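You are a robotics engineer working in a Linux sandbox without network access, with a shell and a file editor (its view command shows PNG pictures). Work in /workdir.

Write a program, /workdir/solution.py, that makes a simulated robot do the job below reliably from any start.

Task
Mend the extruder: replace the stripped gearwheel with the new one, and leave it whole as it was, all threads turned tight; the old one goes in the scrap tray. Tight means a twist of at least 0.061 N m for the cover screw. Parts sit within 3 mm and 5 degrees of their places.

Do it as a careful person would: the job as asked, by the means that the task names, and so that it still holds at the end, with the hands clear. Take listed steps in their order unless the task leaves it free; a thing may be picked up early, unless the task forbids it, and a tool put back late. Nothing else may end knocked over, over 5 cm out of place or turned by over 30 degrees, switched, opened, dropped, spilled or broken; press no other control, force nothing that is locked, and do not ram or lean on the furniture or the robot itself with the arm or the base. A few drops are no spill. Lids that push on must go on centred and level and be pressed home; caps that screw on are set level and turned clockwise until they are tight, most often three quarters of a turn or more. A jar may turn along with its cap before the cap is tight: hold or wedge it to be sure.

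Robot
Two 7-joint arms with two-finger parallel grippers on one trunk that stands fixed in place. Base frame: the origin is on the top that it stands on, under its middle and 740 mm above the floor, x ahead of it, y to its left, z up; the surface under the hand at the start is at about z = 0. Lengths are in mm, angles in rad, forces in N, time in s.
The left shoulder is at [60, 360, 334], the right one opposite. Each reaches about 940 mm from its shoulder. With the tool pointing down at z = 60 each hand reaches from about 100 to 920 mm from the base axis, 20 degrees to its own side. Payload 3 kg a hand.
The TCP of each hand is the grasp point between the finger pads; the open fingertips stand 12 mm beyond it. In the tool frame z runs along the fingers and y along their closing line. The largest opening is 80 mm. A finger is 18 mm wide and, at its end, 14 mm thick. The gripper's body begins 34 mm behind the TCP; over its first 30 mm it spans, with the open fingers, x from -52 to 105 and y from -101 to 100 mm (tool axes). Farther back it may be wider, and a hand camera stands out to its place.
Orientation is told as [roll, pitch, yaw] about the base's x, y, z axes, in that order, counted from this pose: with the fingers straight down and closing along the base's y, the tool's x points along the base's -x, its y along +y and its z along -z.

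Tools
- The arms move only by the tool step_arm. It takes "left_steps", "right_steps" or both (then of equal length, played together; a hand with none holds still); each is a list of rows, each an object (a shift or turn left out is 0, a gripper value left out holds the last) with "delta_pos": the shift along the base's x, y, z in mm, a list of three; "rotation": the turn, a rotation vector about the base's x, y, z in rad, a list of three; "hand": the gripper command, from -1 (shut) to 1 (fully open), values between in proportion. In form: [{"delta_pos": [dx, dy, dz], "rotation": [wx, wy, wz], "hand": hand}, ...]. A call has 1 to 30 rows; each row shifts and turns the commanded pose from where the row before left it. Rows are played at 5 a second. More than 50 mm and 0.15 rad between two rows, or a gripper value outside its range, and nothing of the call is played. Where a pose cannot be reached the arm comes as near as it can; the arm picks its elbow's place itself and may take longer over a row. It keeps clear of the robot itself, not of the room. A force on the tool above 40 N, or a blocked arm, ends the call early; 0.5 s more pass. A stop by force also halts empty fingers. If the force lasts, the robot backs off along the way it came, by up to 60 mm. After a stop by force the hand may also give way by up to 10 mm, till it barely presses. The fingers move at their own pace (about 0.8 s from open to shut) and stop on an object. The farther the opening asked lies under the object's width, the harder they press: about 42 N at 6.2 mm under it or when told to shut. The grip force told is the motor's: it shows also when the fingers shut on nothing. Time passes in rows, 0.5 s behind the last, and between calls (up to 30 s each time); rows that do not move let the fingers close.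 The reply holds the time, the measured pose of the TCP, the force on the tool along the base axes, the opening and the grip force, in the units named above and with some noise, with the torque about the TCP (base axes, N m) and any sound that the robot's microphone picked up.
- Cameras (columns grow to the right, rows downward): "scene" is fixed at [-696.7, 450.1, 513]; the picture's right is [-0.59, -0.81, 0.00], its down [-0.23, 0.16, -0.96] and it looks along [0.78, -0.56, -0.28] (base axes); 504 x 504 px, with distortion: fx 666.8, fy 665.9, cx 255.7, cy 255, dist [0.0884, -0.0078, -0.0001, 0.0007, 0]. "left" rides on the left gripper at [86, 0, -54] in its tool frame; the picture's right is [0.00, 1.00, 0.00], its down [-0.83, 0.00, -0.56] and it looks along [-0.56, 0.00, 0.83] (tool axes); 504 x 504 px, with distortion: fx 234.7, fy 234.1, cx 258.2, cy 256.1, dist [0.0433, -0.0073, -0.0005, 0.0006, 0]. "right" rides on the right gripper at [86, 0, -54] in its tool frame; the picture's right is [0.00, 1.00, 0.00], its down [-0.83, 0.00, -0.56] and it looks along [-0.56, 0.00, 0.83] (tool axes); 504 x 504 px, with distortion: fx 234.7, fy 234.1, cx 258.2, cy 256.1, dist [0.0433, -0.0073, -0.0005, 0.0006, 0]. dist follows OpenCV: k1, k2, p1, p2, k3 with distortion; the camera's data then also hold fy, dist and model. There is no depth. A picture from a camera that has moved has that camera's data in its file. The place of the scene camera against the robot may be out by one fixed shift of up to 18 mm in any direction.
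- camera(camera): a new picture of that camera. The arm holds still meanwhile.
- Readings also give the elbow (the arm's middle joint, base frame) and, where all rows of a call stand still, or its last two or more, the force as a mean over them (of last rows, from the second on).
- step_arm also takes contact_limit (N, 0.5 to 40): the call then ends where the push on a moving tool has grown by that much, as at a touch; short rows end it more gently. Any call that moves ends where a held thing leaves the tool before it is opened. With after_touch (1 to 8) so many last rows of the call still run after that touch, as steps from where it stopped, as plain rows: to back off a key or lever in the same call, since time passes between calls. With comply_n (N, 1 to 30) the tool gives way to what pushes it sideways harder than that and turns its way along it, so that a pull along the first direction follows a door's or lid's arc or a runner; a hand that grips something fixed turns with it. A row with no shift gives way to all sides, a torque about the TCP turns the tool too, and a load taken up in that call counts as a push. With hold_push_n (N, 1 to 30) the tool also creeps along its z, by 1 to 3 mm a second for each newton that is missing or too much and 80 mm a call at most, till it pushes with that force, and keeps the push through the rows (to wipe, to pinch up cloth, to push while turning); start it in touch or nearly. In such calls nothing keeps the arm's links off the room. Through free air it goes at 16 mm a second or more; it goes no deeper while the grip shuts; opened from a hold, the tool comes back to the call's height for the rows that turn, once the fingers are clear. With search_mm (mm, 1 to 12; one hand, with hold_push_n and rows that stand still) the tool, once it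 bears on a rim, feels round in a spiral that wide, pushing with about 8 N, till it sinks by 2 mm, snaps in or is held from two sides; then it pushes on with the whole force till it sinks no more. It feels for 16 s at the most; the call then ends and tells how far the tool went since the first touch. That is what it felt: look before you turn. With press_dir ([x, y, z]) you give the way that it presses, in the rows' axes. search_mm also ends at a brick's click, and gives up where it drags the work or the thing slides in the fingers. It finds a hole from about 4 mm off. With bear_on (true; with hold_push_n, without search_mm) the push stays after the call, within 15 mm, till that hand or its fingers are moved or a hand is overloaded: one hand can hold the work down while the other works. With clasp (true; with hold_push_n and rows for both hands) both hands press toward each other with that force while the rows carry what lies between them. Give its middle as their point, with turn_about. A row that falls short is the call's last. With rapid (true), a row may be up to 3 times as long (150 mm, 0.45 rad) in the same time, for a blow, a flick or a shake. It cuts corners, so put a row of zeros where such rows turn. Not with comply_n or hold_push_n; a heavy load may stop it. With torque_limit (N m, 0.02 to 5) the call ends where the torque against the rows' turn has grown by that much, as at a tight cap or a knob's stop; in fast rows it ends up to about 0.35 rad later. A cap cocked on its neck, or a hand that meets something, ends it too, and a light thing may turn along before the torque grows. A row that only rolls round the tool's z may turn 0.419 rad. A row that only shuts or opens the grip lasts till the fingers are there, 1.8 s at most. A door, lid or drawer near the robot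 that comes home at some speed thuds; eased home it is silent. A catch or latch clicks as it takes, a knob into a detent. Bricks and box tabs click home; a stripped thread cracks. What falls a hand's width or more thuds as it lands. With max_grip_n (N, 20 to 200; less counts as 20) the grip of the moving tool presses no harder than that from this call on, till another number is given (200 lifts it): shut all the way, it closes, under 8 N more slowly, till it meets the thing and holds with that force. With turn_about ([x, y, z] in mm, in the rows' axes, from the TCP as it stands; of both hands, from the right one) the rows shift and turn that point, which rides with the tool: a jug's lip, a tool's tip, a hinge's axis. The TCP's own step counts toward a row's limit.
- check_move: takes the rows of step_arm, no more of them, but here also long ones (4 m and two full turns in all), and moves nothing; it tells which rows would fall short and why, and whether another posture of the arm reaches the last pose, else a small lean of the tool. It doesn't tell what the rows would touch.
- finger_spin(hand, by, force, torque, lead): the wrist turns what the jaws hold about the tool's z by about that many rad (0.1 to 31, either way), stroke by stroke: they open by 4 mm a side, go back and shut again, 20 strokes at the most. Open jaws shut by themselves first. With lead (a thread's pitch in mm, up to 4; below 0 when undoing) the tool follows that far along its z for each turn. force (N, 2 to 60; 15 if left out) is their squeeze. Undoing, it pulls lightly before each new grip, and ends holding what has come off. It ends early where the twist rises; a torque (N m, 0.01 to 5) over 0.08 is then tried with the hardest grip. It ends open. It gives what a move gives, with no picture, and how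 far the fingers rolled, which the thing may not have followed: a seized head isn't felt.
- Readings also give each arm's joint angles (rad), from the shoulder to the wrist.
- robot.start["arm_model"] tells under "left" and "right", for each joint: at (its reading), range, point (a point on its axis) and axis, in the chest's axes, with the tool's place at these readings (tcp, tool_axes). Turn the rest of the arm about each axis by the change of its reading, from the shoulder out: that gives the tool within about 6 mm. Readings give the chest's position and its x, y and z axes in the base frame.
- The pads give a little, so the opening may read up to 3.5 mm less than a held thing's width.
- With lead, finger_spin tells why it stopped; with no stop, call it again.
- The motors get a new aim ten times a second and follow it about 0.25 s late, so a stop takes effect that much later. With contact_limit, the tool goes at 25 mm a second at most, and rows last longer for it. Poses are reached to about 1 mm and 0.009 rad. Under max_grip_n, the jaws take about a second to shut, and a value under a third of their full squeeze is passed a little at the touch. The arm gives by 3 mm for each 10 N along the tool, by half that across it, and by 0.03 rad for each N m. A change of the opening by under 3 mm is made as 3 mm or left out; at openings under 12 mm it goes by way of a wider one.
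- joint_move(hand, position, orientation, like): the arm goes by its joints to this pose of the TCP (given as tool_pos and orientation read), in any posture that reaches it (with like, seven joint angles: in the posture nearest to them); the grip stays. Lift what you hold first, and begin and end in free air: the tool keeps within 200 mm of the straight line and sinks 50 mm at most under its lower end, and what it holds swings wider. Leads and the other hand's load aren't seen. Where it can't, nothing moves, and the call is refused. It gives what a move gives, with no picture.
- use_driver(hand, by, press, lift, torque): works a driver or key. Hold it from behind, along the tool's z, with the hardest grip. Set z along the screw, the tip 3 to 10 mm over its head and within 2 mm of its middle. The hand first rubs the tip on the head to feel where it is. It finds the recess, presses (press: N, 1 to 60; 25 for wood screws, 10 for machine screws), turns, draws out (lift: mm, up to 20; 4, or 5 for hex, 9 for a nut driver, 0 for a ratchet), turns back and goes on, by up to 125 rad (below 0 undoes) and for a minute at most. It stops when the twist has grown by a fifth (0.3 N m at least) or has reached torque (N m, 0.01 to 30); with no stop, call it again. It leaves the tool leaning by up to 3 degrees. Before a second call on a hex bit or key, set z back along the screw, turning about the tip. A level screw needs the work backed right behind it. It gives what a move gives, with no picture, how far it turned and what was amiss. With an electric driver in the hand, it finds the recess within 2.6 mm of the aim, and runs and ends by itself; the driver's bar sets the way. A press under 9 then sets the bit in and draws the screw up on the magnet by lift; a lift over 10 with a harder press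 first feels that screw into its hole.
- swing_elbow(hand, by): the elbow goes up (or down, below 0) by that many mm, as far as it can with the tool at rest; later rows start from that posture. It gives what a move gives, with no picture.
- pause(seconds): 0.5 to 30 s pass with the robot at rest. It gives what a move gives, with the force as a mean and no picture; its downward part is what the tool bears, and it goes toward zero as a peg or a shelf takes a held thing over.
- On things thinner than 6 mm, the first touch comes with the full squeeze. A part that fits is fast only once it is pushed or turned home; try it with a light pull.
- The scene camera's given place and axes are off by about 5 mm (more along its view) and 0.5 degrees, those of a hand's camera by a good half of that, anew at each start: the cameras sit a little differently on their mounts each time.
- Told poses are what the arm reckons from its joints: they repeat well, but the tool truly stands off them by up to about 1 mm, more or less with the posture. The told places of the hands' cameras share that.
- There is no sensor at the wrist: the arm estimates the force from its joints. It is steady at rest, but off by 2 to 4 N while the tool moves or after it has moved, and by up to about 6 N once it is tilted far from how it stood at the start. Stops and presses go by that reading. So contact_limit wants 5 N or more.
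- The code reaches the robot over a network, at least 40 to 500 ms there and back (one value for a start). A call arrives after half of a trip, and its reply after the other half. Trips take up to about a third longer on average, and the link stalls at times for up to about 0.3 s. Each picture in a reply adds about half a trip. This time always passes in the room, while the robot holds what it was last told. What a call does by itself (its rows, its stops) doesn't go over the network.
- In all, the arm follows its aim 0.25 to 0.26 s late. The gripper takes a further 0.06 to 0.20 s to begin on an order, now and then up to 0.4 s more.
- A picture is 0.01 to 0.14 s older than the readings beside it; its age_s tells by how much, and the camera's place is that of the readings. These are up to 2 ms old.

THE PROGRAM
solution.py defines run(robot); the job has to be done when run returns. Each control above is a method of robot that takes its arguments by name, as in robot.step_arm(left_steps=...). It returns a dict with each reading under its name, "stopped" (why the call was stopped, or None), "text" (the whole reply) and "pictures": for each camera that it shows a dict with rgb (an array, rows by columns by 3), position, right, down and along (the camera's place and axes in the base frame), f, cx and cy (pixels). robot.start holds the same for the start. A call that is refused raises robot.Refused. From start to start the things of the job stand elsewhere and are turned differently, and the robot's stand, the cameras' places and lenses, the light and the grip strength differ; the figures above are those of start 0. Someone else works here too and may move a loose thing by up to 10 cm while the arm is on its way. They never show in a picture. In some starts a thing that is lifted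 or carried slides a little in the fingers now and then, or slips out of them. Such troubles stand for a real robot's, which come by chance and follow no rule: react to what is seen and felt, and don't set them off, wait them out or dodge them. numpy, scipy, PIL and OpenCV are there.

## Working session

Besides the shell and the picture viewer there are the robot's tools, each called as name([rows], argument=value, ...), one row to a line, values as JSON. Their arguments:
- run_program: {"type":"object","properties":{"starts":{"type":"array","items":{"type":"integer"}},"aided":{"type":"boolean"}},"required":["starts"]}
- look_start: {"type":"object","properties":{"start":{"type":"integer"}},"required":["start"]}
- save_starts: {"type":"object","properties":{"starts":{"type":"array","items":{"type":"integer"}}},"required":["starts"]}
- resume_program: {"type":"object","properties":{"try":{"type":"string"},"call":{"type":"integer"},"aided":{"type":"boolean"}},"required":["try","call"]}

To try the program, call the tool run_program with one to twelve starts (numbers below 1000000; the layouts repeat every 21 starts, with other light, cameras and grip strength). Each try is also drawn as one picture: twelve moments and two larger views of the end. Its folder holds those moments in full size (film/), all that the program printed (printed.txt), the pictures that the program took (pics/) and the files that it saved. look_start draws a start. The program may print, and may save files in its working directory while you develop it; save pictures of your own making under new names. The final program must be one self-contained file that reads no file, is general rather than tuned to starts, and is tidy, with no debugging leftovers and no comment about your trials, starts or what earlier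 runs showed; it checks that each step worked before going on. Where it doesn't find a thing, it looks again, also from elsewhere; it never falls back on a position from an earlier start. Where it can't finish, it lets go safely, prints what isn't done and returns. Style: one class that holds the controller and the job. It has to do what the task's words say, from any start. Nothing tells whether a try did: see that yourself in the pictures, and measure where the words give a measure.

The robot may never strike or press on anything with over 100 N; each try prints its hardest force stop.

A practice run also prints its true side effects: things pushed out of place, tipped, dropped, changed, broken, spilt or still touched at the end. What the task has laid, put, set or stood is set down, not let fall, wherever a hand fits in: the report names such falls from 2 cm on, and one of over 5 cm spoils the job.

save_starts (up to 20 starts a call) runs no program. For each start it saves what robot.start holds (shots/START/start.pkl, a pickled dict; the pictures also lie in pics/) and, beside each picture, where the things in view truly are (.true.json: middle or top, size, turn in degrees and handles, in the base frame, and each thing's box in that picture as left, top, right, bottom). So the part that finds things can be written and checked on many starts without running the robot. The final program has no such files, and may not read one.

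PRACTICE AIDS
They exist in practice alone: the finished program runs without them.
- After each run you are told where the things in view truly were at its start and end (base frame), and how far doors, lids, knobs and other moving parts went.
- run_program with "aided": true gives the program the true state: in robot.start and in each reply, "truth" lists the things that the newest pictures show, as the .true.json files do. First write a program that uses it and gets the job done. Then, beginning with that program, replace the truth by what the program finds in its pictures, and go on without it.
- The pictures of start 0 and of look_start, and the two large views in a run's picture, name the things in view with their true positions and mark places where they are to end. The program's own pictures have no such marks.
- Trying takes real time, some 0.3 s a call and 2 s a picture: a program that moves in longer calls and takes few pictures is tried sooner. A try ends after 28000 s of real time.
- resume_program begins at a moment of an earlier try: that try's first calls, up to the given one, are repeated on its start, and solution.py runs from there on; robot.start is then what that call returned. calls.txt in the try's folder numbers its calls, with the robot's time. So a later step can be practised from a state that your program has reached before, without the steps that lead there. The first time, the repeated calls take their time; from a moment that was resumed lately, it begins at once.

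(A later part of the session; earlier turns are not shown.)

View /workdir/tmp/sc6.png

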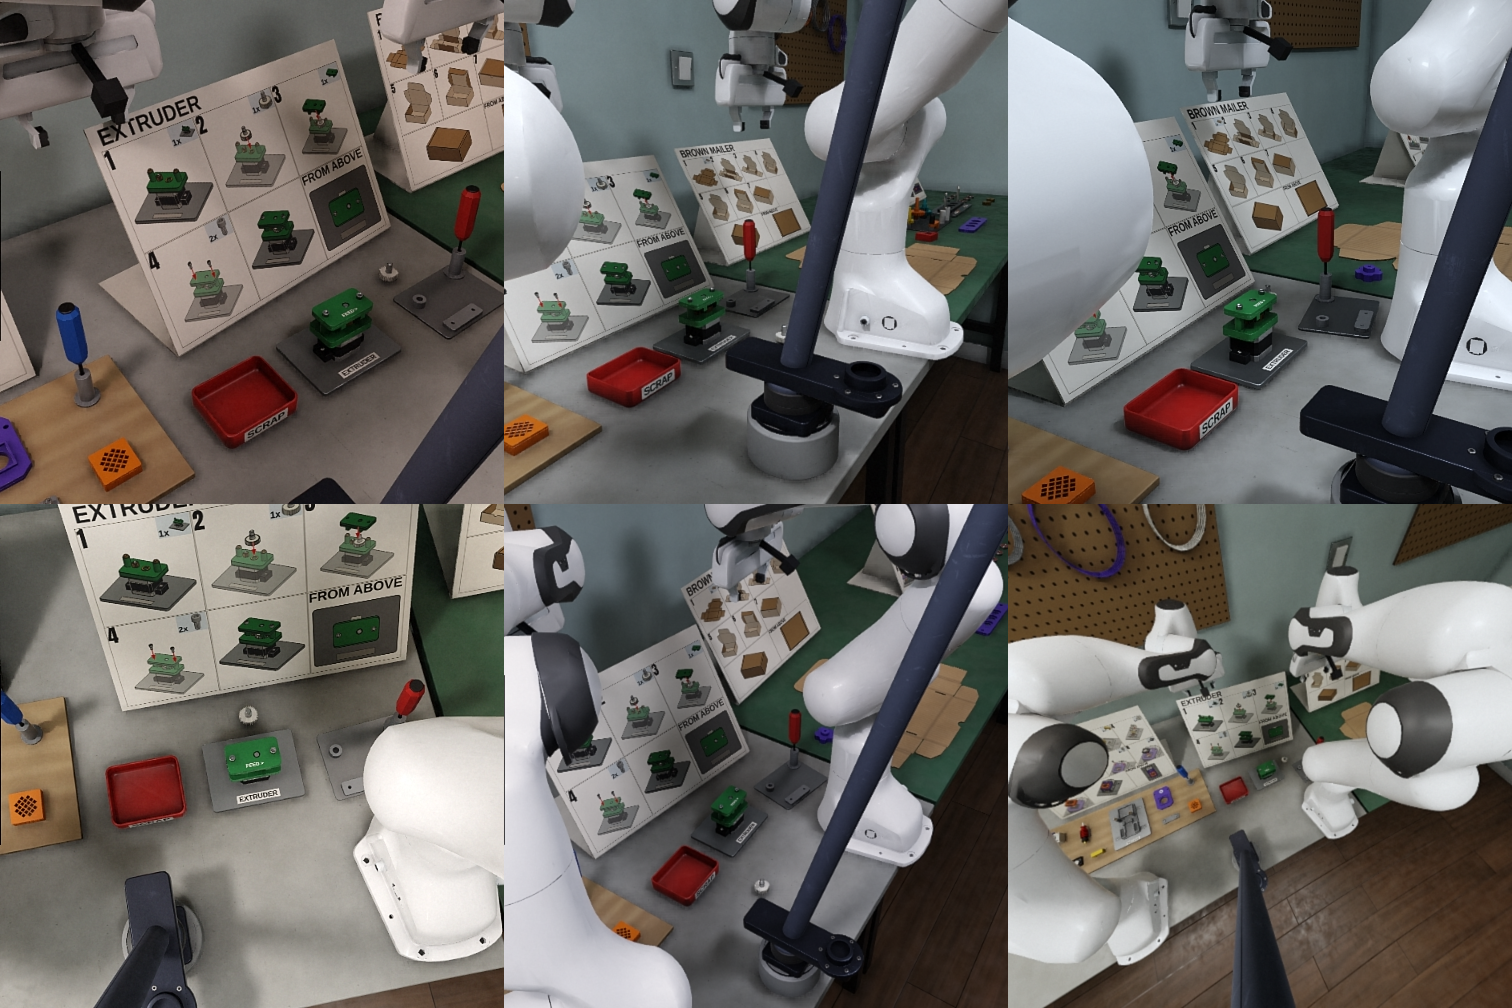

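View /workdir/tmp/sc12.png

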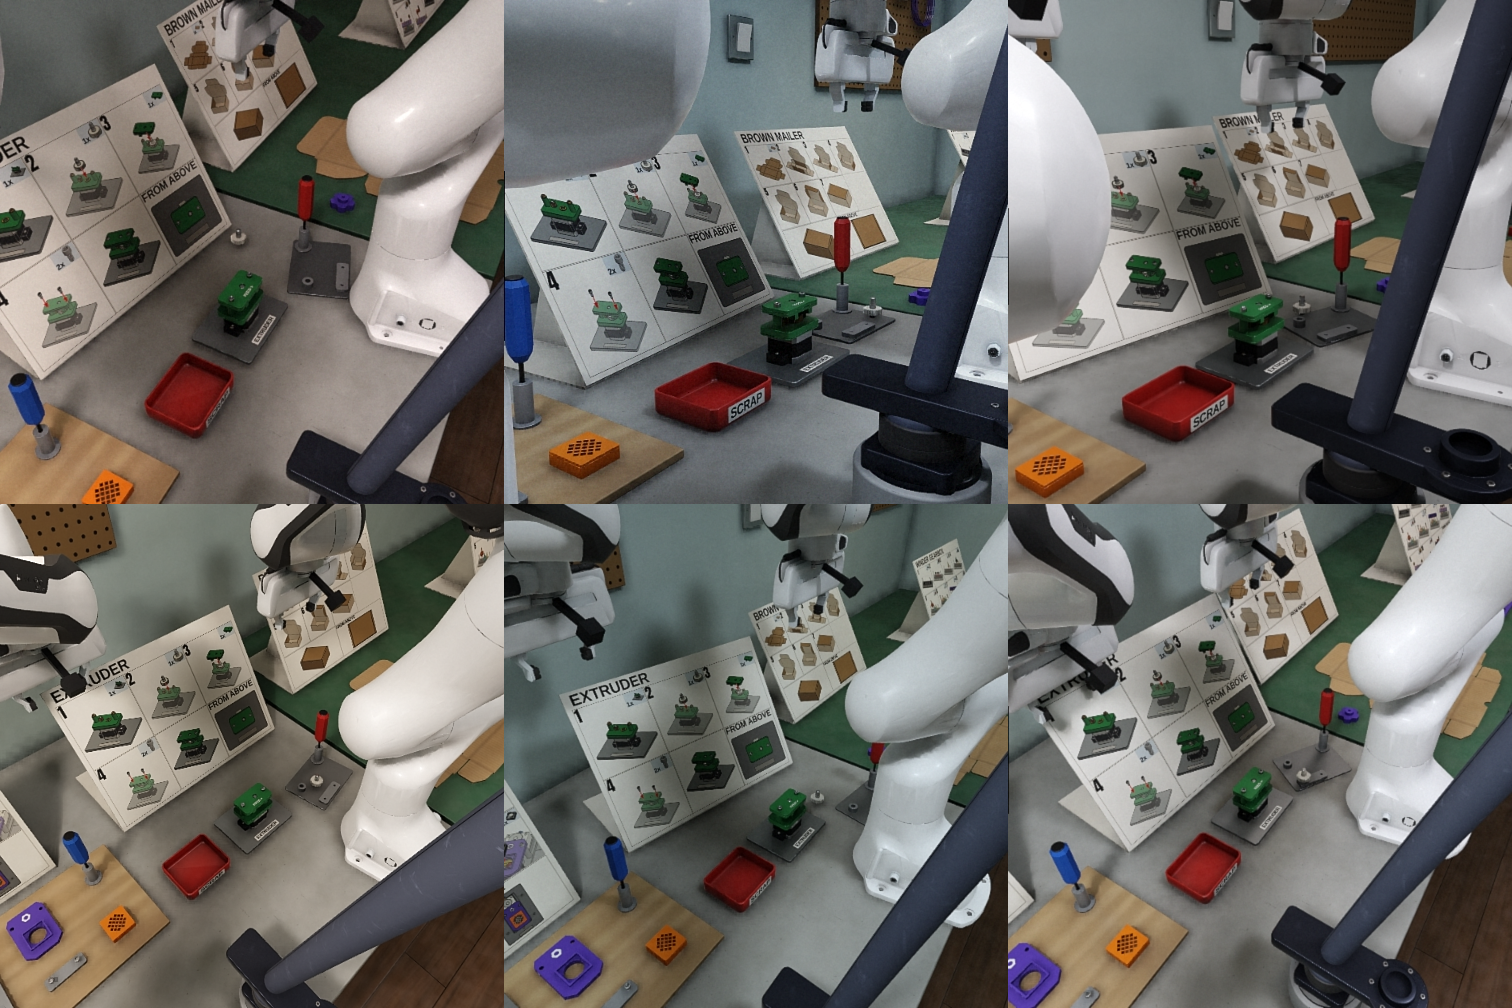

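```bash
cd /workdir; cat > lib0.py <<'E'
import numpy as np, cv2, pickle, json
from scipy.spatial.transform import Rotation as Rot
R0=np.diag([-1.,1,-1])
def rpy2R(o): return Rot.from_euler('xyz',o).as_matrix()@R0
def R2rpy(R): return Rot.from_matrix(R@R0).as_euler('xyz')
def down(yaw=0,pitch=0,roll=0):
    return Rot.from_euler('z',yaw).as_matrix()@Rot.from_euler('xy',[roll,pitch]).as_matrix()@R0
class X:
    def __init__(s,robot):
        s.r=robot; s.last=robot.start; s.n=0; s.log=[]
        s.truth={}
        s.note(robot.start)
    def note(s,rep):
        s.last=rep
        for t in rep.get('truth',[]) or []:
            if isinstance(t,dict): s.truth.setdefault(t['name'],[]).append(t)
        return rep
    def call(s,name,show=False,**k):
        rep=getattr(s.r,name)(**k)
        if name!='check_move': s.note(rep)
        if show: print('>>',name,{a:b for a,b in k.items() if 'steps' not in a},'\n',s.short(rep))
        return rep
    def short(s,rep,h=None):
        L=[l for l in rep['text'].split('\n') if not l.startswith(('chest','pictures')) and not l.startswith(getattr(s,'mute','right_'))]
        return ' | '.join(L)
    def pos(s,h): return np.array(s.last[h+'_tool_pos'],float)
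    def R(s,h): return rpy2R(s.last[h+'_orientation'])
    def rows(s,h,p,R=None,step=40,hand=None,astep=0.14):
        d=np.array(p,float)-s.pos(h)
        w=Rot.from_matrix(R@s.R(h).T).as_rotvec() if R is not None else np.zeros(3)
        n=max(1,int(np.ceil(np.linalg.norm(d)/step)),int(np.ceil(np.linalg.norm(w)/astep)))
        row={'delta_pos':(d/n).tolist(),'rotation':(w/n).tolist()}
        if hand is not None: row['hand']=hand
        return [row]*n
    def go(s,h,p,R=None,step=40,hand=None,show=False,**k):
        rows=s.rows(h,p,R,step,hand)
        for i in range(0,len(rows),30):
            rep=s.call('step_arm',show=show,**{h+'_steps':rows[i:i+30]},**k)
            if rep['stopped']:
                print('STOPPED',rep['stopped']); break
        return rep
    def grip(s,h,w,show=False,**k):
        return s.call('step_arm',show=show,**{h+'_steps':[{'hand':w/40-1}]},**k)
    def pic(s,cam,name):
        rep=s.call('camera',camera=cam)
        p=dict(rep['pictures'][cam]); 
        d={k:v for k,v in rep.items() if k!='pictures'}
        pickle.dump((p,d),open(f'{name}.pkl','wb'))
        cv2.imwrite(f'{name}.png',p['rgb'][...,::-1])
        return p
E
cat > mk.sh <<'E'
#!/bin/bash
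cat lib0.py "$1" > solution.py
E
chmod +x mk.sh
cat > e1.py <<'E'
def run(robot):
    x=X(robot); h='left'
    print(robot.start.get('truth'))
    print([a for a in dir(robot) if not a.startswith('_')])
    p=x.pos(h)
    rep=x.go(h,[p[0],p[1],380],down(),show=True)
    print(rep.keys(), rep['pictures'].keys())
    x.go(h,[250,-200,380],down(0,0.4),show=True); x.pic(h,'over')
    x.go(h,[280,-205,250],down(0,-0.3),show=True); x.pic(h,'leaf')
    x.go(h,[253,-205,200],down(0,0.0),show=True); x.pic(h,'ex200')
    x.go(h,[253,-205,120],down(0,0.0),show=True); x.pic(h,'ex120')
    x.go(h,[235,-205,125],down(0,0.4),show=True); x.pic(h,'ex125p')
    x.go(h,[253,-205,105],down(0,0.0),show=True); x.pic(h,'ex105')
    x.go(h,[300,-205,110],down(0,0.0),show=True); x.pic(h,'ex110f')
    x.go(h,[253,-205,200],down(0,0.0),show=True)
    x.go(h,[270,-380,200],down(0,0.0),show=True); x.pic(h,'stand')
    print(x.last.get('truth'))
E
./mk.sh e1.py
```

```text
(no output)
```

run_program(starts=[6], aided=true)

```text
start 6: the program crashed; ended at 4 s after 3 calls; force stops 0; side effects: none; picture: runs/003_start6/film.png
truly, at the start (base frame, mm): gearwheel middle [318.0, -357.0, 16.0], turned 18.0 degrees; extruder cover middle [253.0, -205.0, 70.0], turned -90.0 degrees; cover screw middle [253.0, -178.0, 75.0], turned -90.0 degrees; cover screw middle [253.0, -232.0, 75.0], turned -90.0 degrees; stripped gearwheel middle [253.0, -210.0, 62.0], turned -90.0 degrees; scrap top [248.0, -55.0, 4.0], turned -90.0 degrees; red hex driver middle [270.0, -441.0, 78.0], turned -88.0 degrees; blue hex driver middle [363.0, 90.0, 83.0], turned -90.0 degrees; extruder leaflet middle [478.0, -230.0, 133.0], turned -84.0 degrees; tool stand middle [235.0, -396.0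, 23.0], turned -88.0 degrees; purple knob middle [225.0, -551.0, 10.0], turned -75.0 degrees; fan grille middle [258.0, 105.0, 16.0], turned -90.0 degrees; scrap tray middle [248.0, -55.0, 13.0], turned -90.0 degrees; front cowl middle [345.0, 205.0, 15.0], turned -90.0 degrees; extruder body middle [253.0, -205.0, 37.0], turned -90.0 degrees; print head leaflet middle [532.0, 335.0, 133.0], turned -90.0 degrees
truly, at the end (base frame, mm): gearwheel middle [318.0, -357.0, 16.0], turned 18.0 degrees; extruder cover middle [253.0, -205.0, 70.0], turned -90.0 degrees; cover screw middle [253.0, -178.0, 75.0], turned -90.0 degrees; cover screw middle [253.0, -232.0, 75.0], turned -90.0 degrees; stripped gearwheel middle [253.0, -210.0, 62.0], turned -90.0 degrees; scrap top [248.0, -55.0, 4.0], turned -90.0 degrees; red hex driver middle [270.0, -441.0, 78.0], turned -88.0 degrees; extruder leaflet middle [478.0, -230.0, 133.0], turned -84.0 degrees; tool stand middle [235.0, -396.0, 23.0], turned -88.0 degrees; purple knob middle [225.0, -551.0, 10.0], turned -75.0 degrees; extruder body middle [253.0, -205.0, 37.0], turned -90.0 degrees; scrap tray middle [248.0, -55.0, 13.0], turned -90.0 degrees; brown mailer left lid wing middle [276.0, -652.0, 2.0], turned to 0.0 degrees (shut 90.0, open 0.0); blue hex driver middle [363.0, 90.0, 83.0], turned -90.0 degrees; brown mailer left back ear middle [184.0, -638.0, 2.0], turned to 0.0 degrees (shut 90.0, open 0.0); brown mailer left inner wall middle [95.0, -568.0, 2.0], turned to 0.0 degrees (shut 90.0, open 0.0)
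truly, parts that move: brown mailer left lid wing turns from 90 (shut) to 0 (open) degrees: 0 at the start, 0 to 0 on the way, 0 at the end; brown mailer left back ear turns from 90 (shut) to 0 (open) degrees: 0 at the start, 0 to 0 on the way, 0 at the end; brown mailer left inner wall turns from 90 (shut) to 0 (open) degrees: 0 at the start, 0 to 0 on the way, 0 at the end
oot_top_z': [0.0, 26.0]}, {'name': 'front cowl', 'centre': [345.0, 205.0, 15.0], 'size': [60.0, 87.0, 12.0], 'yaw': -90.0, 'tilt': 0, 'foot_top_z': [9.0, 21.0]}, {'name': 'extruder body', 'centre': [253.0, -205.0, 37.0], 'size': [130.0, 100.0, 73.0], 'yaw': -90.0, 'tilt': 0, 'foot_top_z': [0.0, 73.0]}, {'name': 'print head leaflet', 'centre': [532.0, 335.0, 133.0], 'size': [420.0, 193.0, 265.0], 'yaw': -90.0, 'tilt': 0, 'foot_top_z': [0.0, 265.0]}]
['Refused', 'start']
>> step_arm {} 
 t: 1.2 | left_tool_pos: [484.9, -3.0, 379.9] | left_orientation: [0.0, 0.0, 0.002] | left_contact_force: [0.2, 0.2, -0.8] | left_torque: [-0.1, 0.06, 0.05] | left_gripper_width: 80.0 | left_grasp_force: 0.0 | left_joint angles: [0.621, 0.002, 0.086, 1.941, 0.0, 1.197, 0.709] | left_elbow: [123.0, 306.0, 650.0] | left joints allow a turn about the tool's z of: [4.189, -1.222]
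dict_keys(['stopped', 'text', 't', 'left_tool_pos', 'left_orientation', 'left_contact_force', 'left_torque', 'left_gripper_width', 'left_grasp_force', 'left_joint angles', 'left_elbow', 'right_tool_pos', 'right_orientation', 'right_contact_force', 'right_torque', 'right_gripper_width', 'right_grasp_force', 'right_joint angles', 'right_elbow', "left joints allow a turn about the tool's z of", 'chest position', 'chest axes', 'truth', 'pictures']) dict_keys([])
>> step_arm {} 
 t: 3.5 | left_tool_pos: [249.5, -200.4, 379.5] | left_orientation: [0.002, 0.398, -0.002] | left_contact_force: [0.6, 1.2, -0.4] | left_torque: [-0.22, 0.19, 0.01] | left_gripper_width: 80.0 | left_grasp_force: 0.0 | left_joint angles: [0.838, 0.216, 0.325, 1.679, 0.297, 1.431, 1.091] | left_elbow: [136.9, 235.1, 625.9] | left joints allow a turn about the tool's z of: [0.0, -0.873]
Traceback (most recent call last):
  File "solution.py", line 59, in run
    x.go(h,[280,-205,250],down(0,-0.3),show=True); x.pic(h,'leaf')
    ~~~~^^^^^^^^^^^^^^^^^^^^^^^^^^^^^^^^^^^^^^^^^
  File "solution.py", line 36, in go
    rows=s.rows(h,p,R,step,hand)
  File "solution.py", line 29, in rows
    d=np.array(p,float)-s.pos(h)
                        ~~~~~^^^
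  File "solution.py", line 26, in pos
    def pos(s,h): return np.array(s.last[h+'_tool_pos'],float)
                                  ~~~~~~^^^^^^^^^^^^^^^
KeyError: 'left_tool_pos'
```

```bash
cd /workdir; python3 - <<'E'
s=open('lib0.py').read()
s=s.replace("        s.last=rep\n        for","        s.last={**s.last,**rep}\n        for")
s=s.replace("d={k:v for k,v in rep.items() if k!='pictures'}","d={k:v for k,v in s.last.items() if k!='pictures'}")
open('lib0.py','w').write(s)
s=open('e1.py').read()
s=s.replace("    print(robot.start.get('truth'))\n","").replace("    print(x.last.get('truth'))\n","    print(x.last['text'])\n")
open('e1.py','w').write(s)
E
./mk.sh e1.py; ls -R runs/003_start6
```

```text
runs/003_start6:
calls.txt
film
film.png
over.pkl
over.png
pics
printed.txt
solution.py

runs/003_start6/film:
00_0s.png
01_0s.png
02_0s.png
03_0s.png
04_0s.png
05_0s.png
06_4s.png
07_4s.png
08_4s.png
09_4s.png
10_4s.png
11_4s.png

runs/003_start6/pics:
000_left.json
000_left.png
000_right.json
000_right.png
000_scene.json
000_scene.png
003_left.json
003_left.png
```

run_program(starts=[6], aided=true)

```text
start 6: the program ran to its end; ended at 17 s after 18 calls; force stops 0; side effects: none; picture: runs/004_start6/film.png
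truly, at the start (base frame, mm): gearwheel middle [318.0, -357.0, 16.0], turned 18.0 degrees; extruder cover middle [253.0, -205.0, 70.0], turned -90.0 degrees; cover screw middle [253.0, -178.0, 75.0], turned -90.0 degrees; cover screw middle [253.0, -232.0, 75.0], turned -90.0 degrees; stripped gearwheel middle [253.0, -210.0, 62.0], turned -90.0 degrees; scrap top [248.0, -55.0, 4.0], turned -90.0 degrees; red hex driver middle [270.0, -441.0, 78.0], turned -88.0 degrees; blue hex driver middle [363.0, 90.0, 83.0], turned -90.0 degrees; extruder leaflet middle [478.0, -230.0, 133.0], turned -84.0 degrees; tool stand middle [235.0, -396.0, 23.0], turned -88.0 degrees; purple knob middle [225.0, -551.0, 10.0], turned -75.0 degrees; fan grille middle [258.0, 105.0, 16.0], turned -90.0 degrees; scrap tray middle [248.0, -55.0, 13.0], turned -90.0 degrees; front cowl middle [345.0, 205.0, 15.0], turned -90.0 degrees; extruder body middle [253.0, -205.0, 37.0], turned -90.0 degrees; print head leaflet middle [532.0, 335.0, 133.0], turned -90.0 degrees
truly, at the end (base frame, mm): gearwheel middle [318.0, -357.0, 16.0], turned 18.0 degrees; extruder cover middle [253.0, -205.0, 70.0], turned -90.0 degrees; cover screw middle [253.0, -178.0, 75.0], turned -90.0 degrees; cover screw middle [253.0, -232.0, 75.0], turned -90.0 degrees; stripped gearwheel middle [253.0, -210.0, 62.0], turned -90.0 degrees; scrap top [248.0, -55.0, 4.0], turned -90.0 degrees; red hex driver middle [270.0, -441.0, 78.0], turned -88.0 degrees; extruder body middle [253.0, -205.0, 37.0], turned -90.0 degrees; tool stand middle [235.0, -396.0, 23.0], turned -88.0 degrees; extruder leaflet middle [478.0, -230.0, 133.0], turned -84.0 degrees; scrap tray middle [248.0, -55.0, 13.0], turned -90.0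 degrees; purple knob middle [225.0, -551.0, 10.0], turned -75.0 degrees; blue hex driver middle [363.0, 90.0, 83.0], turned -90.0 degrees; brown mailer left lid wing middle [276.0, -652.0, 2.0], turned to 0.0 degrees (shut 90.0, open 0.0); brown mailer left back ear middle [184.0, -638.0, 2.0], turned to 0.0 degrees (shut 90.0, open 0.0); fan grille middle [258.0, 105.0, 16.0], turned -90.0 degrees
truly, parts that move: brown mailer left lid wing turns from 90 (shut) to 0 (open) degrees: 0 at the start, 0 to 0 on the way, 0 at the end; brown mailer left back ear turns from 90 (shut) to 0 (open) degrees: 0 at the start, 0 to 0 on the way, 0 at the end; brown mailer left inner wall turns from 90 (shut) to 0 (open) degrees: 0 at the start, 0 to 0 on the way, 0 at the end
tion: [0.001, -0.007, 0.002] | left_contact_force: [-0.4, 0.0, 2.1] | left_torque: [-0.11, -0.03, 0.14] | left_gripper_width: 80.0 | left_grasp_force: 0.2 | left_joint angles: [0.956, 0.469, 0.288, 2.04, -0.223, 0.66, 1.395] | left_elbow: [163.9, 171.8, 579.9] | left joints allow a turn about the tool's z of: [5.585, -1.222]
>> step_arm {} 
 t: 10.9 | left_tool_pos: [235.0, -204.7, 125.2] | left_orientation: [0.0, 0.404, -0.003] | left_contact_force: [0.0, 1.5, 0.4] | left_torque: [-0.09, 0.07, 0.05] | left_gripper_width: 80.0 | left_grasp_force: 0.0 | left_joint angles: [0.745, 0.546, 0.469, 1.943, 0.173, 0.873, 1.047] | left_elbow: [202.1, 178.9, 566.1] | left joints allow a turn about the tool's z of: [5.411, -1.222]
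>> step_arm {} 
 t: 12.5 | left_tool_pos: [252.9, -204.9, 105.7] | left_orientation: [-0.002, 0.007, 0.0] | left_contact_force: [0.1, -1.0, 1.5] | left_torque: [-0.01, -0.02, -0.18] | left_gripper_width: 80.0 | left_grasp_force: 0.1 | left_joint angles: [0.988, 0.492, 0.255, 2.04, -0.19, 0.632, 1.367] | left_elbow: [164.1, 165.1, 574.9] | left joints allow a turn about the tool's z of: [5.585, -1.222]
>> step_arm {} 
 t: 13.9 | left_tool_pos: [300.5, -205.0, 109.7] | left_orientation: [0.0, -0.005, -0.003] | left_contact_force: [-1.6, -0.1, 2.3] | left_torque: [0.0, -0.12, -0.04] | left_gripper_width: 80.0 | left_grasp_force: 0.1 | left_joint angles: [0.942, 0.522, 0.232, 1.972, -0.195, 0.667, 1.297] | left_elbow: [178.0, 165.0, 568.1] | left joints allow a turn about the tool's z of: [5.411, -1.396]
>> step_arm {} 
 t: 15.5 | left_tool_pos: [252.6, -204.7, 200.4] | left_orientation: [0.0, -0.004, 0.006] | left_contact_force: [0.6, -0.3, 1.4] | left_torque: [-0.1, -0.01, -0.03] | left_gripper_width: 80.0 | left_grasp_force: 0.1 | left_joint angles: [0.962, 0.316, 0.293, 2.025, -0.127, 0.817, 1.335] | left_elbow: [138.9, 203.9, 609.9] | left joints allow a turn about the tool's z of: [5.411, -0.873]
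>> step_arm {} 
 t: 16.8 | left_tool_pos: [259.4, -276.2, 199.3] | left_orientation: [0.004, -0.002, 0.005] | left_contact_force: [-0.6, 0.7, 2.5] | left_torque: [-0.23, -0.02, 0.07] | left_gripper_width: 80.0 | left_grasp_force: 0.1 | left_joint angles: [1.023, 0.515, 0.281, 1.719, -0.173, 0.935, 1.377] | left_elbow: [157.1, 156.0, 570.1] | left hand out of reach, approached as far as the arm can: row 3 (row 3: the arm would meet the other arm; short by 34.0 mm and 0.0 rad) | left joints allow a turn about the tool's z of: [5.411, -0.698]
taken
```

```bash
cd /workdir; cat > mont.py <<'E'
import sys,cv2,numpy as np
# usage: mont.py out cols scale [crop=x0,y0,x1,y1] files...
out,cols,sc=sys.argv[1],int(sys.argv[2]),float(sys.argv[3]); fs=sys.argv[4:]
crop=None
if fs[0].startswith('crop='): crop=list(map(int,fs[0][5:].split(','))); fs=fs[1:]
ims=[]
for f in fs:
    im=cv2.imread(f)
    if crop: im=im[crop[1]:crop[3],crop[0]:crop[2]]
    im=cv2.resize(im,None,fx=sc,fy=sc,interpolation=cv2.INTER_CUBIC if sc>1 else cv2.INTER_AREA)
    cv2.putText(im,'/'.join(f.split('/')[-2:])[-40:],(3,14),0,0.45,(0,255,255),1)
    ims.append(im)
H=max(i.shape[0] for i in ims);W=max(i.shape[1] for i in ims)
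ims=[cv2.copyMakeBorder(i,0,H-i.shape[0],0,W-i.shape[1],0) for i in ims]
while len(ims)%cols: ims.append(np.zeros_like(ims[0]))
cv2.imwrite(out,np.vstack([np.hstack(ims[i:i+cols]) for i in range(0,len(ims),cols)]))
E
d=runs/004_start6; python3 mont.py tmp/a.png 2 1.6 $d/over.png $d/leaf.png $d/ex200.png $d/stand.png; python3 mont.py tmp/b.png 2 1.6 $d/ex120.png $d/ex125p.png $d/ex105.png $d/ex110f.png
```

```text
(no output)
```

View /workdir/tmp/a.png

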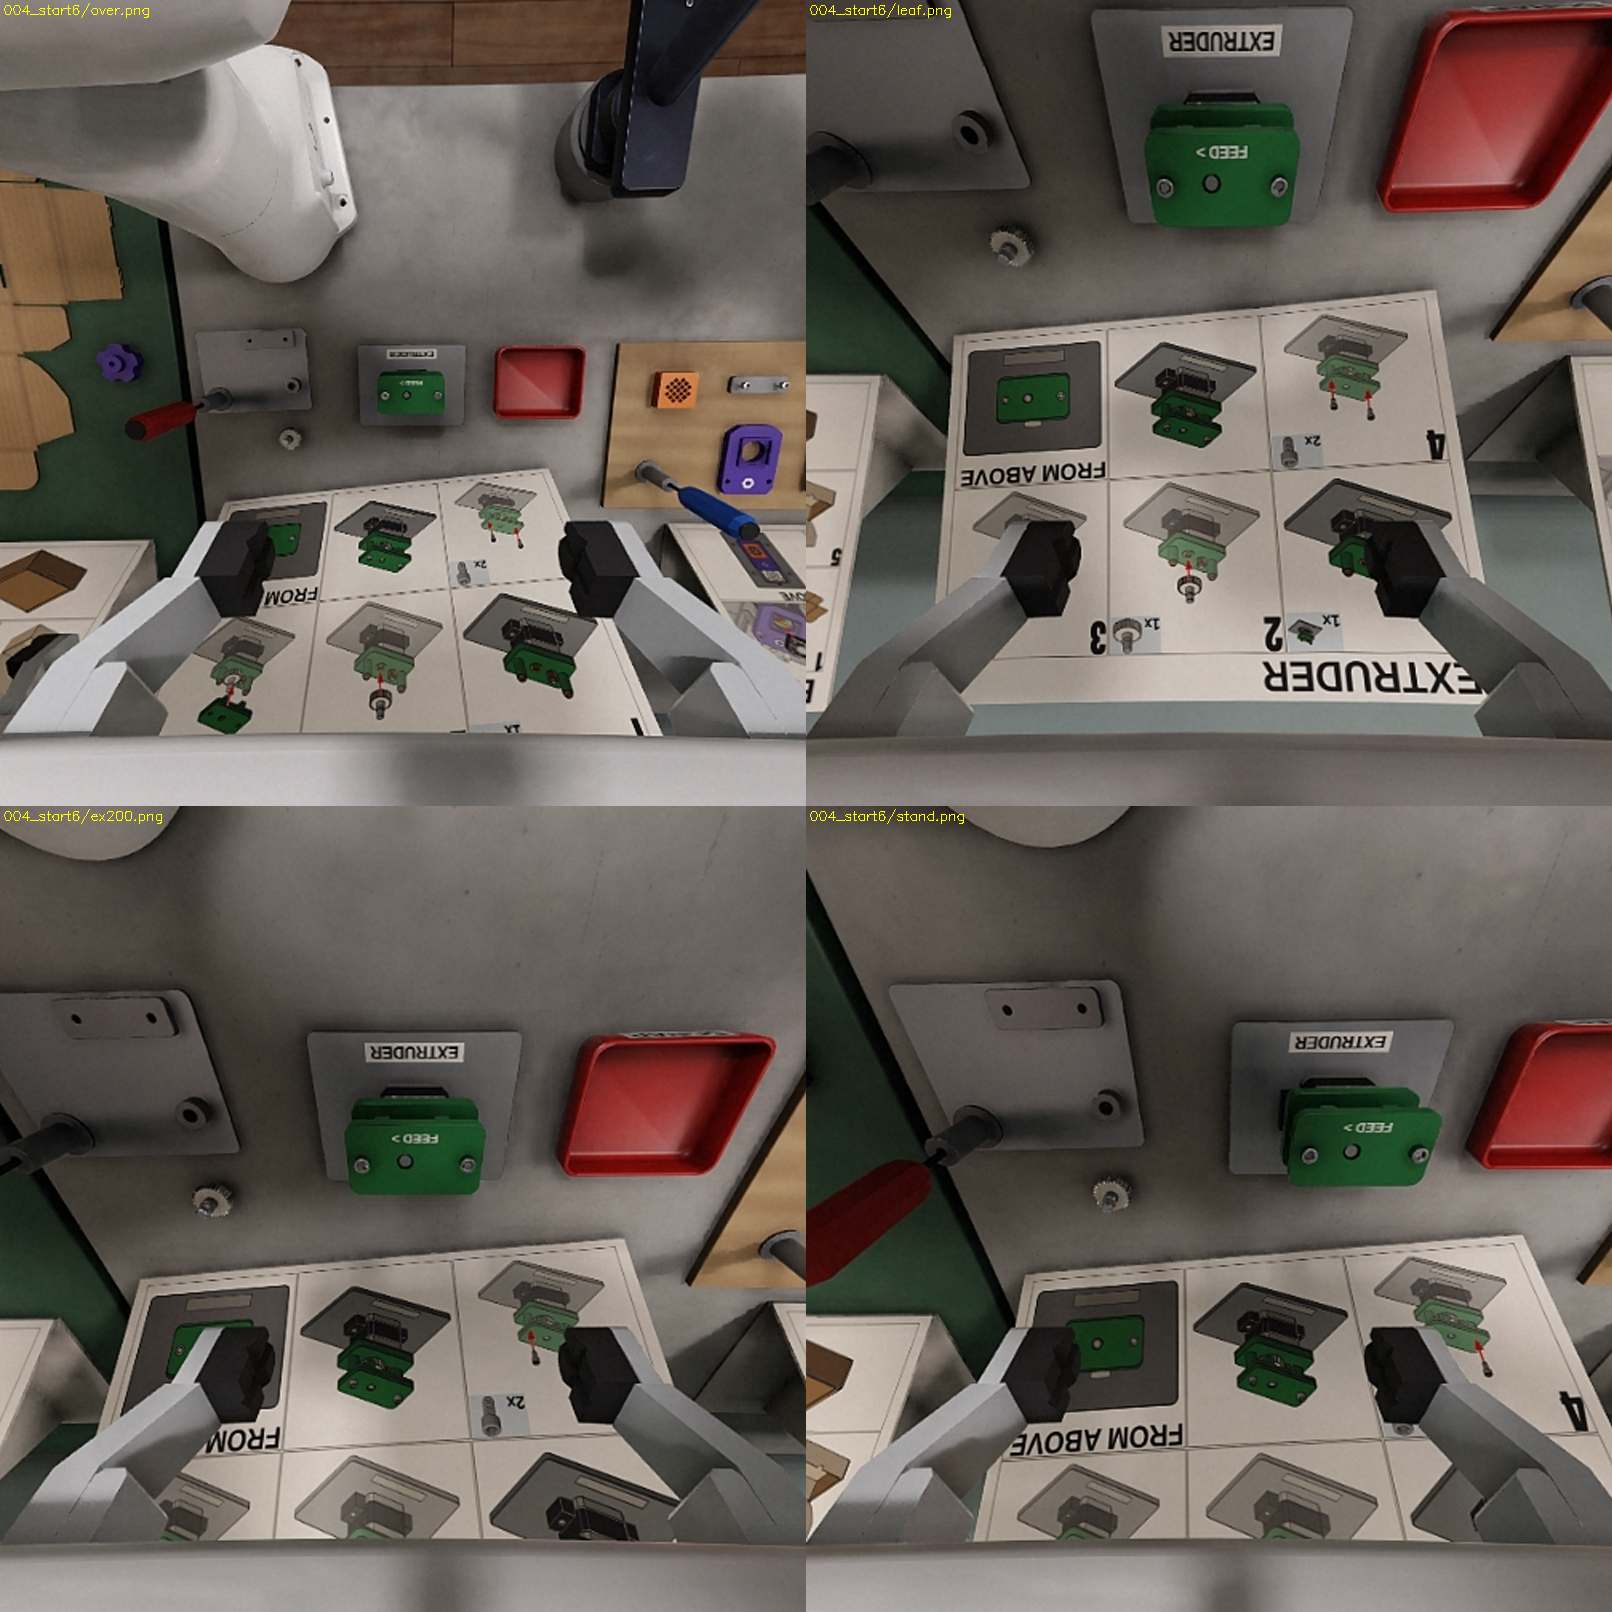

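View /workdir/tmp/b.png

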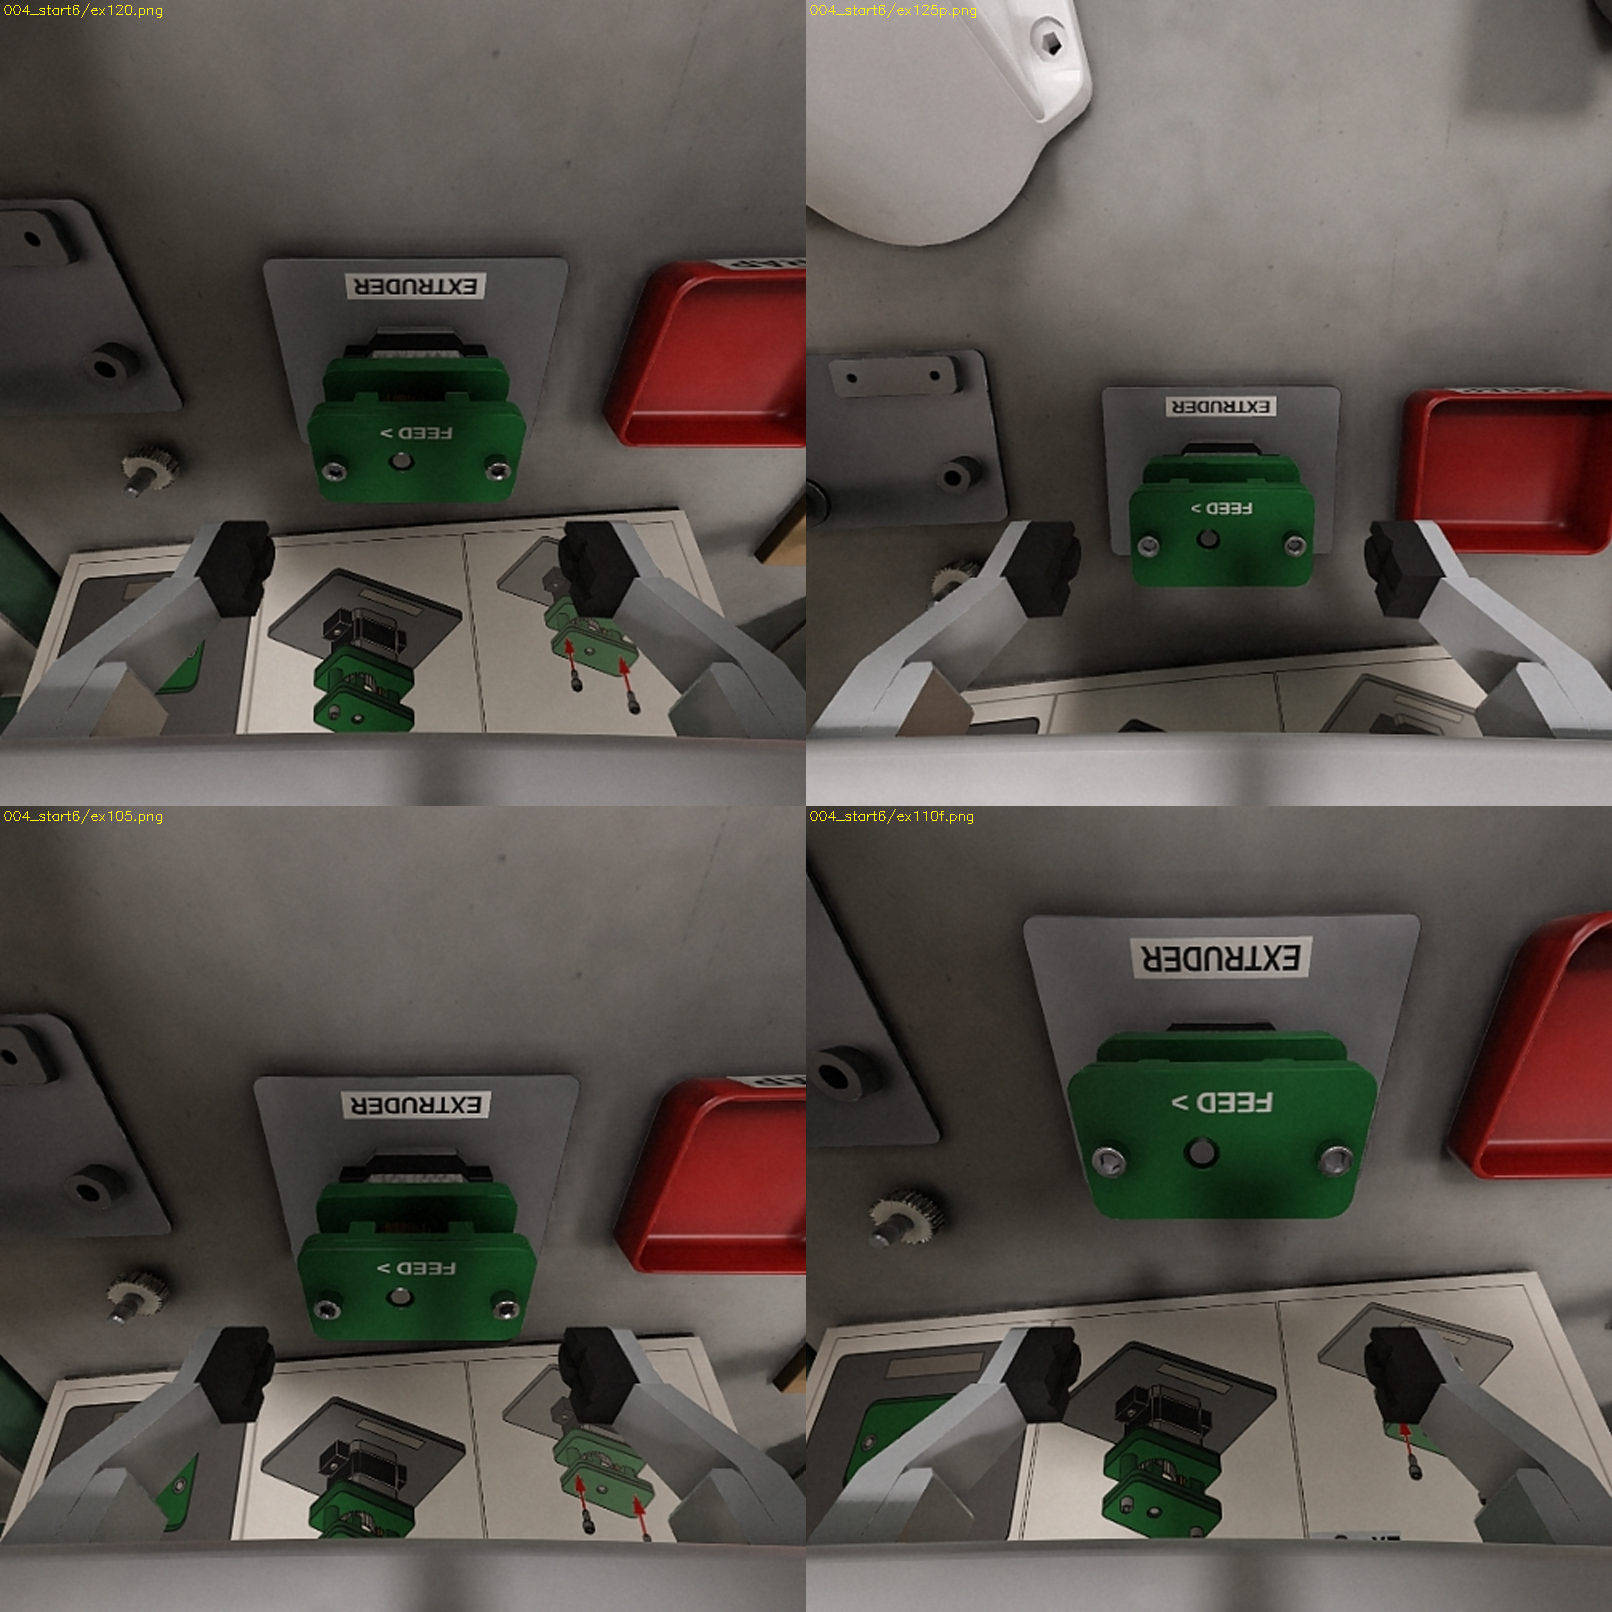

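View /workdir/runs/004_start6/film.png

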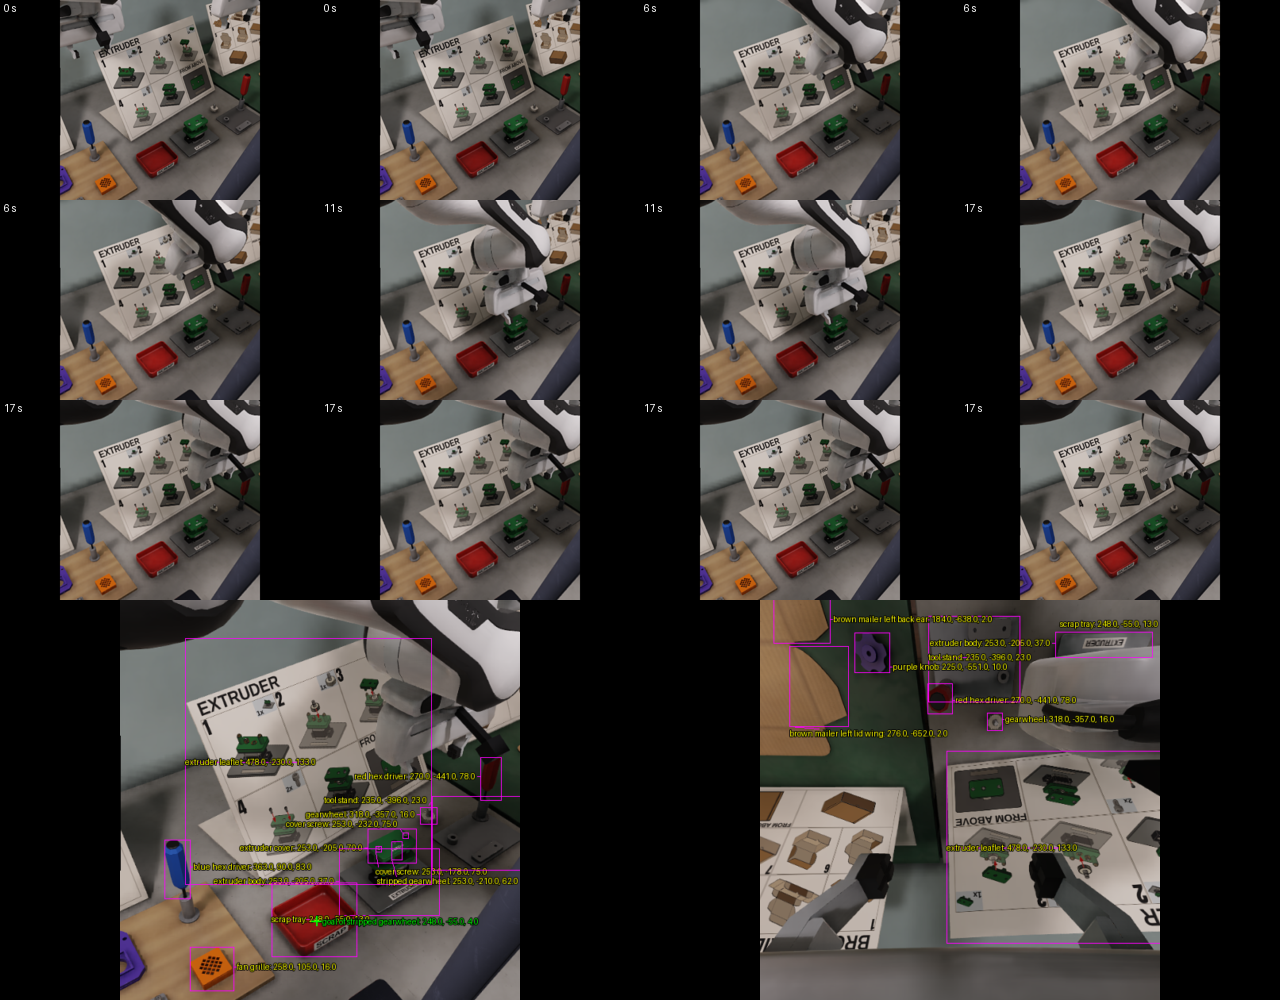

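```bash
cd /workdir; cat > kin.py <<'E'
import numpy as np, pickle
from scipy.spatial.transform import Rotation as Rot
from scipy.optimize import least_squares
from lib0 import *
class Arm:
    def __init__(s,start,h):
        m=start['arm_model'][h]
        s.at=np.array(m['at']); s.rng=np.array(m['range']); s.pt=np.array(m['point']); s.ax=np.array(m['axis'])
        s.ax/=np.linalg.norm(s.ax,axis=1)[:,None]
        s.tcp=np.array(m['tcp']); s.R=np.array(m['tool_axes']).T
        s.c=np.array(start['chest position'])
    def fk(s,q,all=False):
        R=np.eye(3); t=np.zeros(3); pts=[]; axs=[]
        for i in range(7):
            pts.append(R@s.pt[i]+t+s.c); axs.append(R@s.ax[i])
            Ri=Rot.from_rotvec(s.ax[i]*(q[i]-s.at[i])).as_matrix()
            t=t+R@(s.pt[i]-Ri@s.pt[i]); R=R@Ri
        p=R@s.tcp+t+s.c
        return (p,R@s.R,np.array(pts),np.array(axs)) if all else (p,R@s.R)
    def ik(s,p,R,q0,n=100,margin=0.03):
        q=np.array(q0,float); lo=s.rng[:,0]+margin; hi=s.rng[:,1]-margin
        for it in range(n):
            a,B,P,A=s.fk(q,True)
            e=np.r_[(p-a)/300,Rot.from_matrix(R@B.T).as_rotvec()]
            if np.abs(e).max()<1e-3: return q,True
            J=np.vstack([np.cross(A,a-P).T/300,A.T])
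            for k in range(2):
                dq=J.T@np.linalg.solve(J@J.T+1e-3*np.eye(6),e)
                bl=((q<=lo+1e-6)&(dq<0))|((q>=hi-1e-6)&(dq>0))
                if not bl.any(): break
                J[:,bl]=0
            dq*=min(1,0.3/np.abs(dq).max())
            q=np.clip(q+dq,lo,hi)
        return q,False
if __name__=='__main__':
    st=pickle.load(open('shots/0/start.pkl','rb'))
    rs=np.random.RandomState(0)
    np.set_printoptions(precision=2,suppress=True,linewidth=200)
    for h in['left','right']:
        a=Arm(st,h)
        for p in [(253,-155,88),(203,-155,88),(253,-232,88),(253,-332,88),(253,-378,88),(253,-432,88),(253,-432,160),(253,-410,60),(248,-255,25),(39,-180,25),(137,-228,25),(247,-417,25),(315,-410,25),(346,-366,25),(190,-380,20),(120,-570,20),(204,-612,130),(237,-366,130),(183,-527,130)]:
            sols=[]
            for k in range(12):
                q0=a.at if k==0 else rs.uniform(a.rng[:,0],a.rng[:,1])
                q,ok=a.ik(np.array(p,float),down(),q0)
                if ok: sols.append((k,q))
            print(h,p,len(sols),*( [sols[0][0],sols[0][1],a.fk(sols[0][1],True)[2][3].round()] if sols else []))
E
python3 kin.py
```

```text
left (253, -155, 88) 5 0 [ 0.98  0.43  0.22  2.21 -0.18  0.52  1.34] [158. 181. 589.]
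left (203, -155, 88) 7 0 [ 1.03  0.4   0.25  2.27 -0.2   0.49  1.44] [143. 182. 595.]
left (253, -232, 88) 5 0 [ 1.04  0.58  0.22  1.93 -0.2   0.65  1.39] [166. 142. 553.]
left (253, -332, 88) 4 0 [ 1.13  0.84  0.21  1.47 -0.21  0.86  1.41] [168.  91. 485.]
left (253, -378, 88) 7 0 [ 1.18  1.    0.21  1.17 -0.21  0.99  1.41] [162.  67. 437.]
left (253, -432, 88) 0
left (253, -432, 160) 0
left (253, -410, 60) 6 0 [ 1.24  1.23  0.19  0.81 -0.2   1.12  1.39] [152.  48. 363.]
left (248, -255, 25) 2 0 [ 1.1   0.76  0.18  1.81 -0.22  0.59  1.41] [172. 106. 506.]
left (39, -180, 25) 6 0 [ 1.3   0.58  0.27  2.2  -0.38  0.4   1.88] [103. 124. 555.]
left (137, -228, 25) 6 0 [ 1.2   0.67  0.22  2.01 -0.29  0.49  1.64] [136. 112. 533.]
left (247, -417, 25) 6 0 [ 1.27  1.4   0.18  0.58 -0.19  1.17  1.38] [141.  45. 307.]
left (315, -410, 25) 0
left (346, -366, 25) 3 0 [ 1.11  1.21  0.15  0.94 -0.17  1.01  1.26] [192.  63. 369.]
left (190, -380, 20) 5 0 [ 1.26  1.09  0.2   1.2  -0.23  0.88  1.5 ] [141.  53. 410.]
left (120, -570, 20) 0
left (204, -612, 130) 0
left (237, -366, 130) 6 0 [ 1.17  0.87  0.23  1.29 -0.21  1.    1.43] [158.  82. 476.]
left (183, -527, 130) 0
right (253, -155, 88) 8 0 [-0.28 -1.48  1.72  2.95  1.7   1.45 -0.09] [-220. -193.  351.]
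right (203, -155, 88) 3 4 [ 2.12  0.5  -1.41  2.8  -2.01 -0.55 -3.48] [  45. -179.  605.]
right (253, -232, 88) 6 2 [-1.47 -0.31  1.81  2.81 -2.27 -0.39 -3.62] [ 128. -238.  629.]
right (253, -332, 88) 1 5 [ 1.    0.1  -0.98  2.83 -2.83 -0.27 -3.41] [ 159. -332.  644.]
right (253, -378, 88) 2 5 [-1.96 -0.22  1.6   2.91 -2.37 -0.31  2.04] [ 163. -326.  642.]
right (253, -432, 88) 1 4 [ 0.85  0.25 -1.48  2.88 -2.31 -0.34  1.72] [ 179. -349.  638.]
right (253, -432, 160) 1 5 [ 0.51 -0.24 -0.74  2.8   2.83 -0.54 -3.09] [  75. -416.  655.]
right (253, -410, 60) 5 2 [-2.49 -0.23  1.88  3.01 -1.85 -0.23  1.25] [ 185. -364.  636.]
right (248, -255, 25) 8 0 [-0.9  -0.62  2.06  3.    1.86  0.57 -0.67] [ -15. -146.  569.]
right (39, -180, 25) 4 0 [-0.36 -0.29  2.56  2.99  2.11  0.18  0.1 ] [ -70. -262.  617.]
right (137, -228, 25) 6 0 [-1.22 -0.26  2.74  3.01  2.36  0.14 -0.83] [  37. -205.  620.]
right (247, -417, 25) 7 0 [-2.   -0.39  2.27  3.01  1.96  0.31 -1.66] [ 187. -233.  607.]
right (315, -410, 25) 5 0 [-0.45  0.27  0.48  3.01  0.87 -0.16 -0.85] [ 215. -392.  620.]
right (346, -366, 25) 7 0 [-0.05  0.24  0.09  3.    0.22 -0.1  -0.18] [ 214. -360.  622.]
right (190, -380, 20) 3 3 [-0.83  0.27  0.27  3.   -2.61  0.14  2.05] [ 186. -463.  617.]
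right (120, -570, 20) 7 0 [ 0.07 -0.74 -2.05  2.99 -1.89  0.68 -0.14] [-175. -450.  542.]
right (204, -612, 130) 6 0 [-0.21 -0.54 -1.13  3.   -0.94  0.61 -0.43] [ -85. -406.  623.]
right (237, -366, 130) 0
right (183, -527, 130) 2 6 [-2.57  0.4   1.9   2.87  2.35 -0.54 -3.08] [  19. -478.  636.]/workdir/kin.py:32: RuntimeWarning: divide by zero encountered in scalar divide
  dq*=min(1,0.3/np.abs(dq).max())
```

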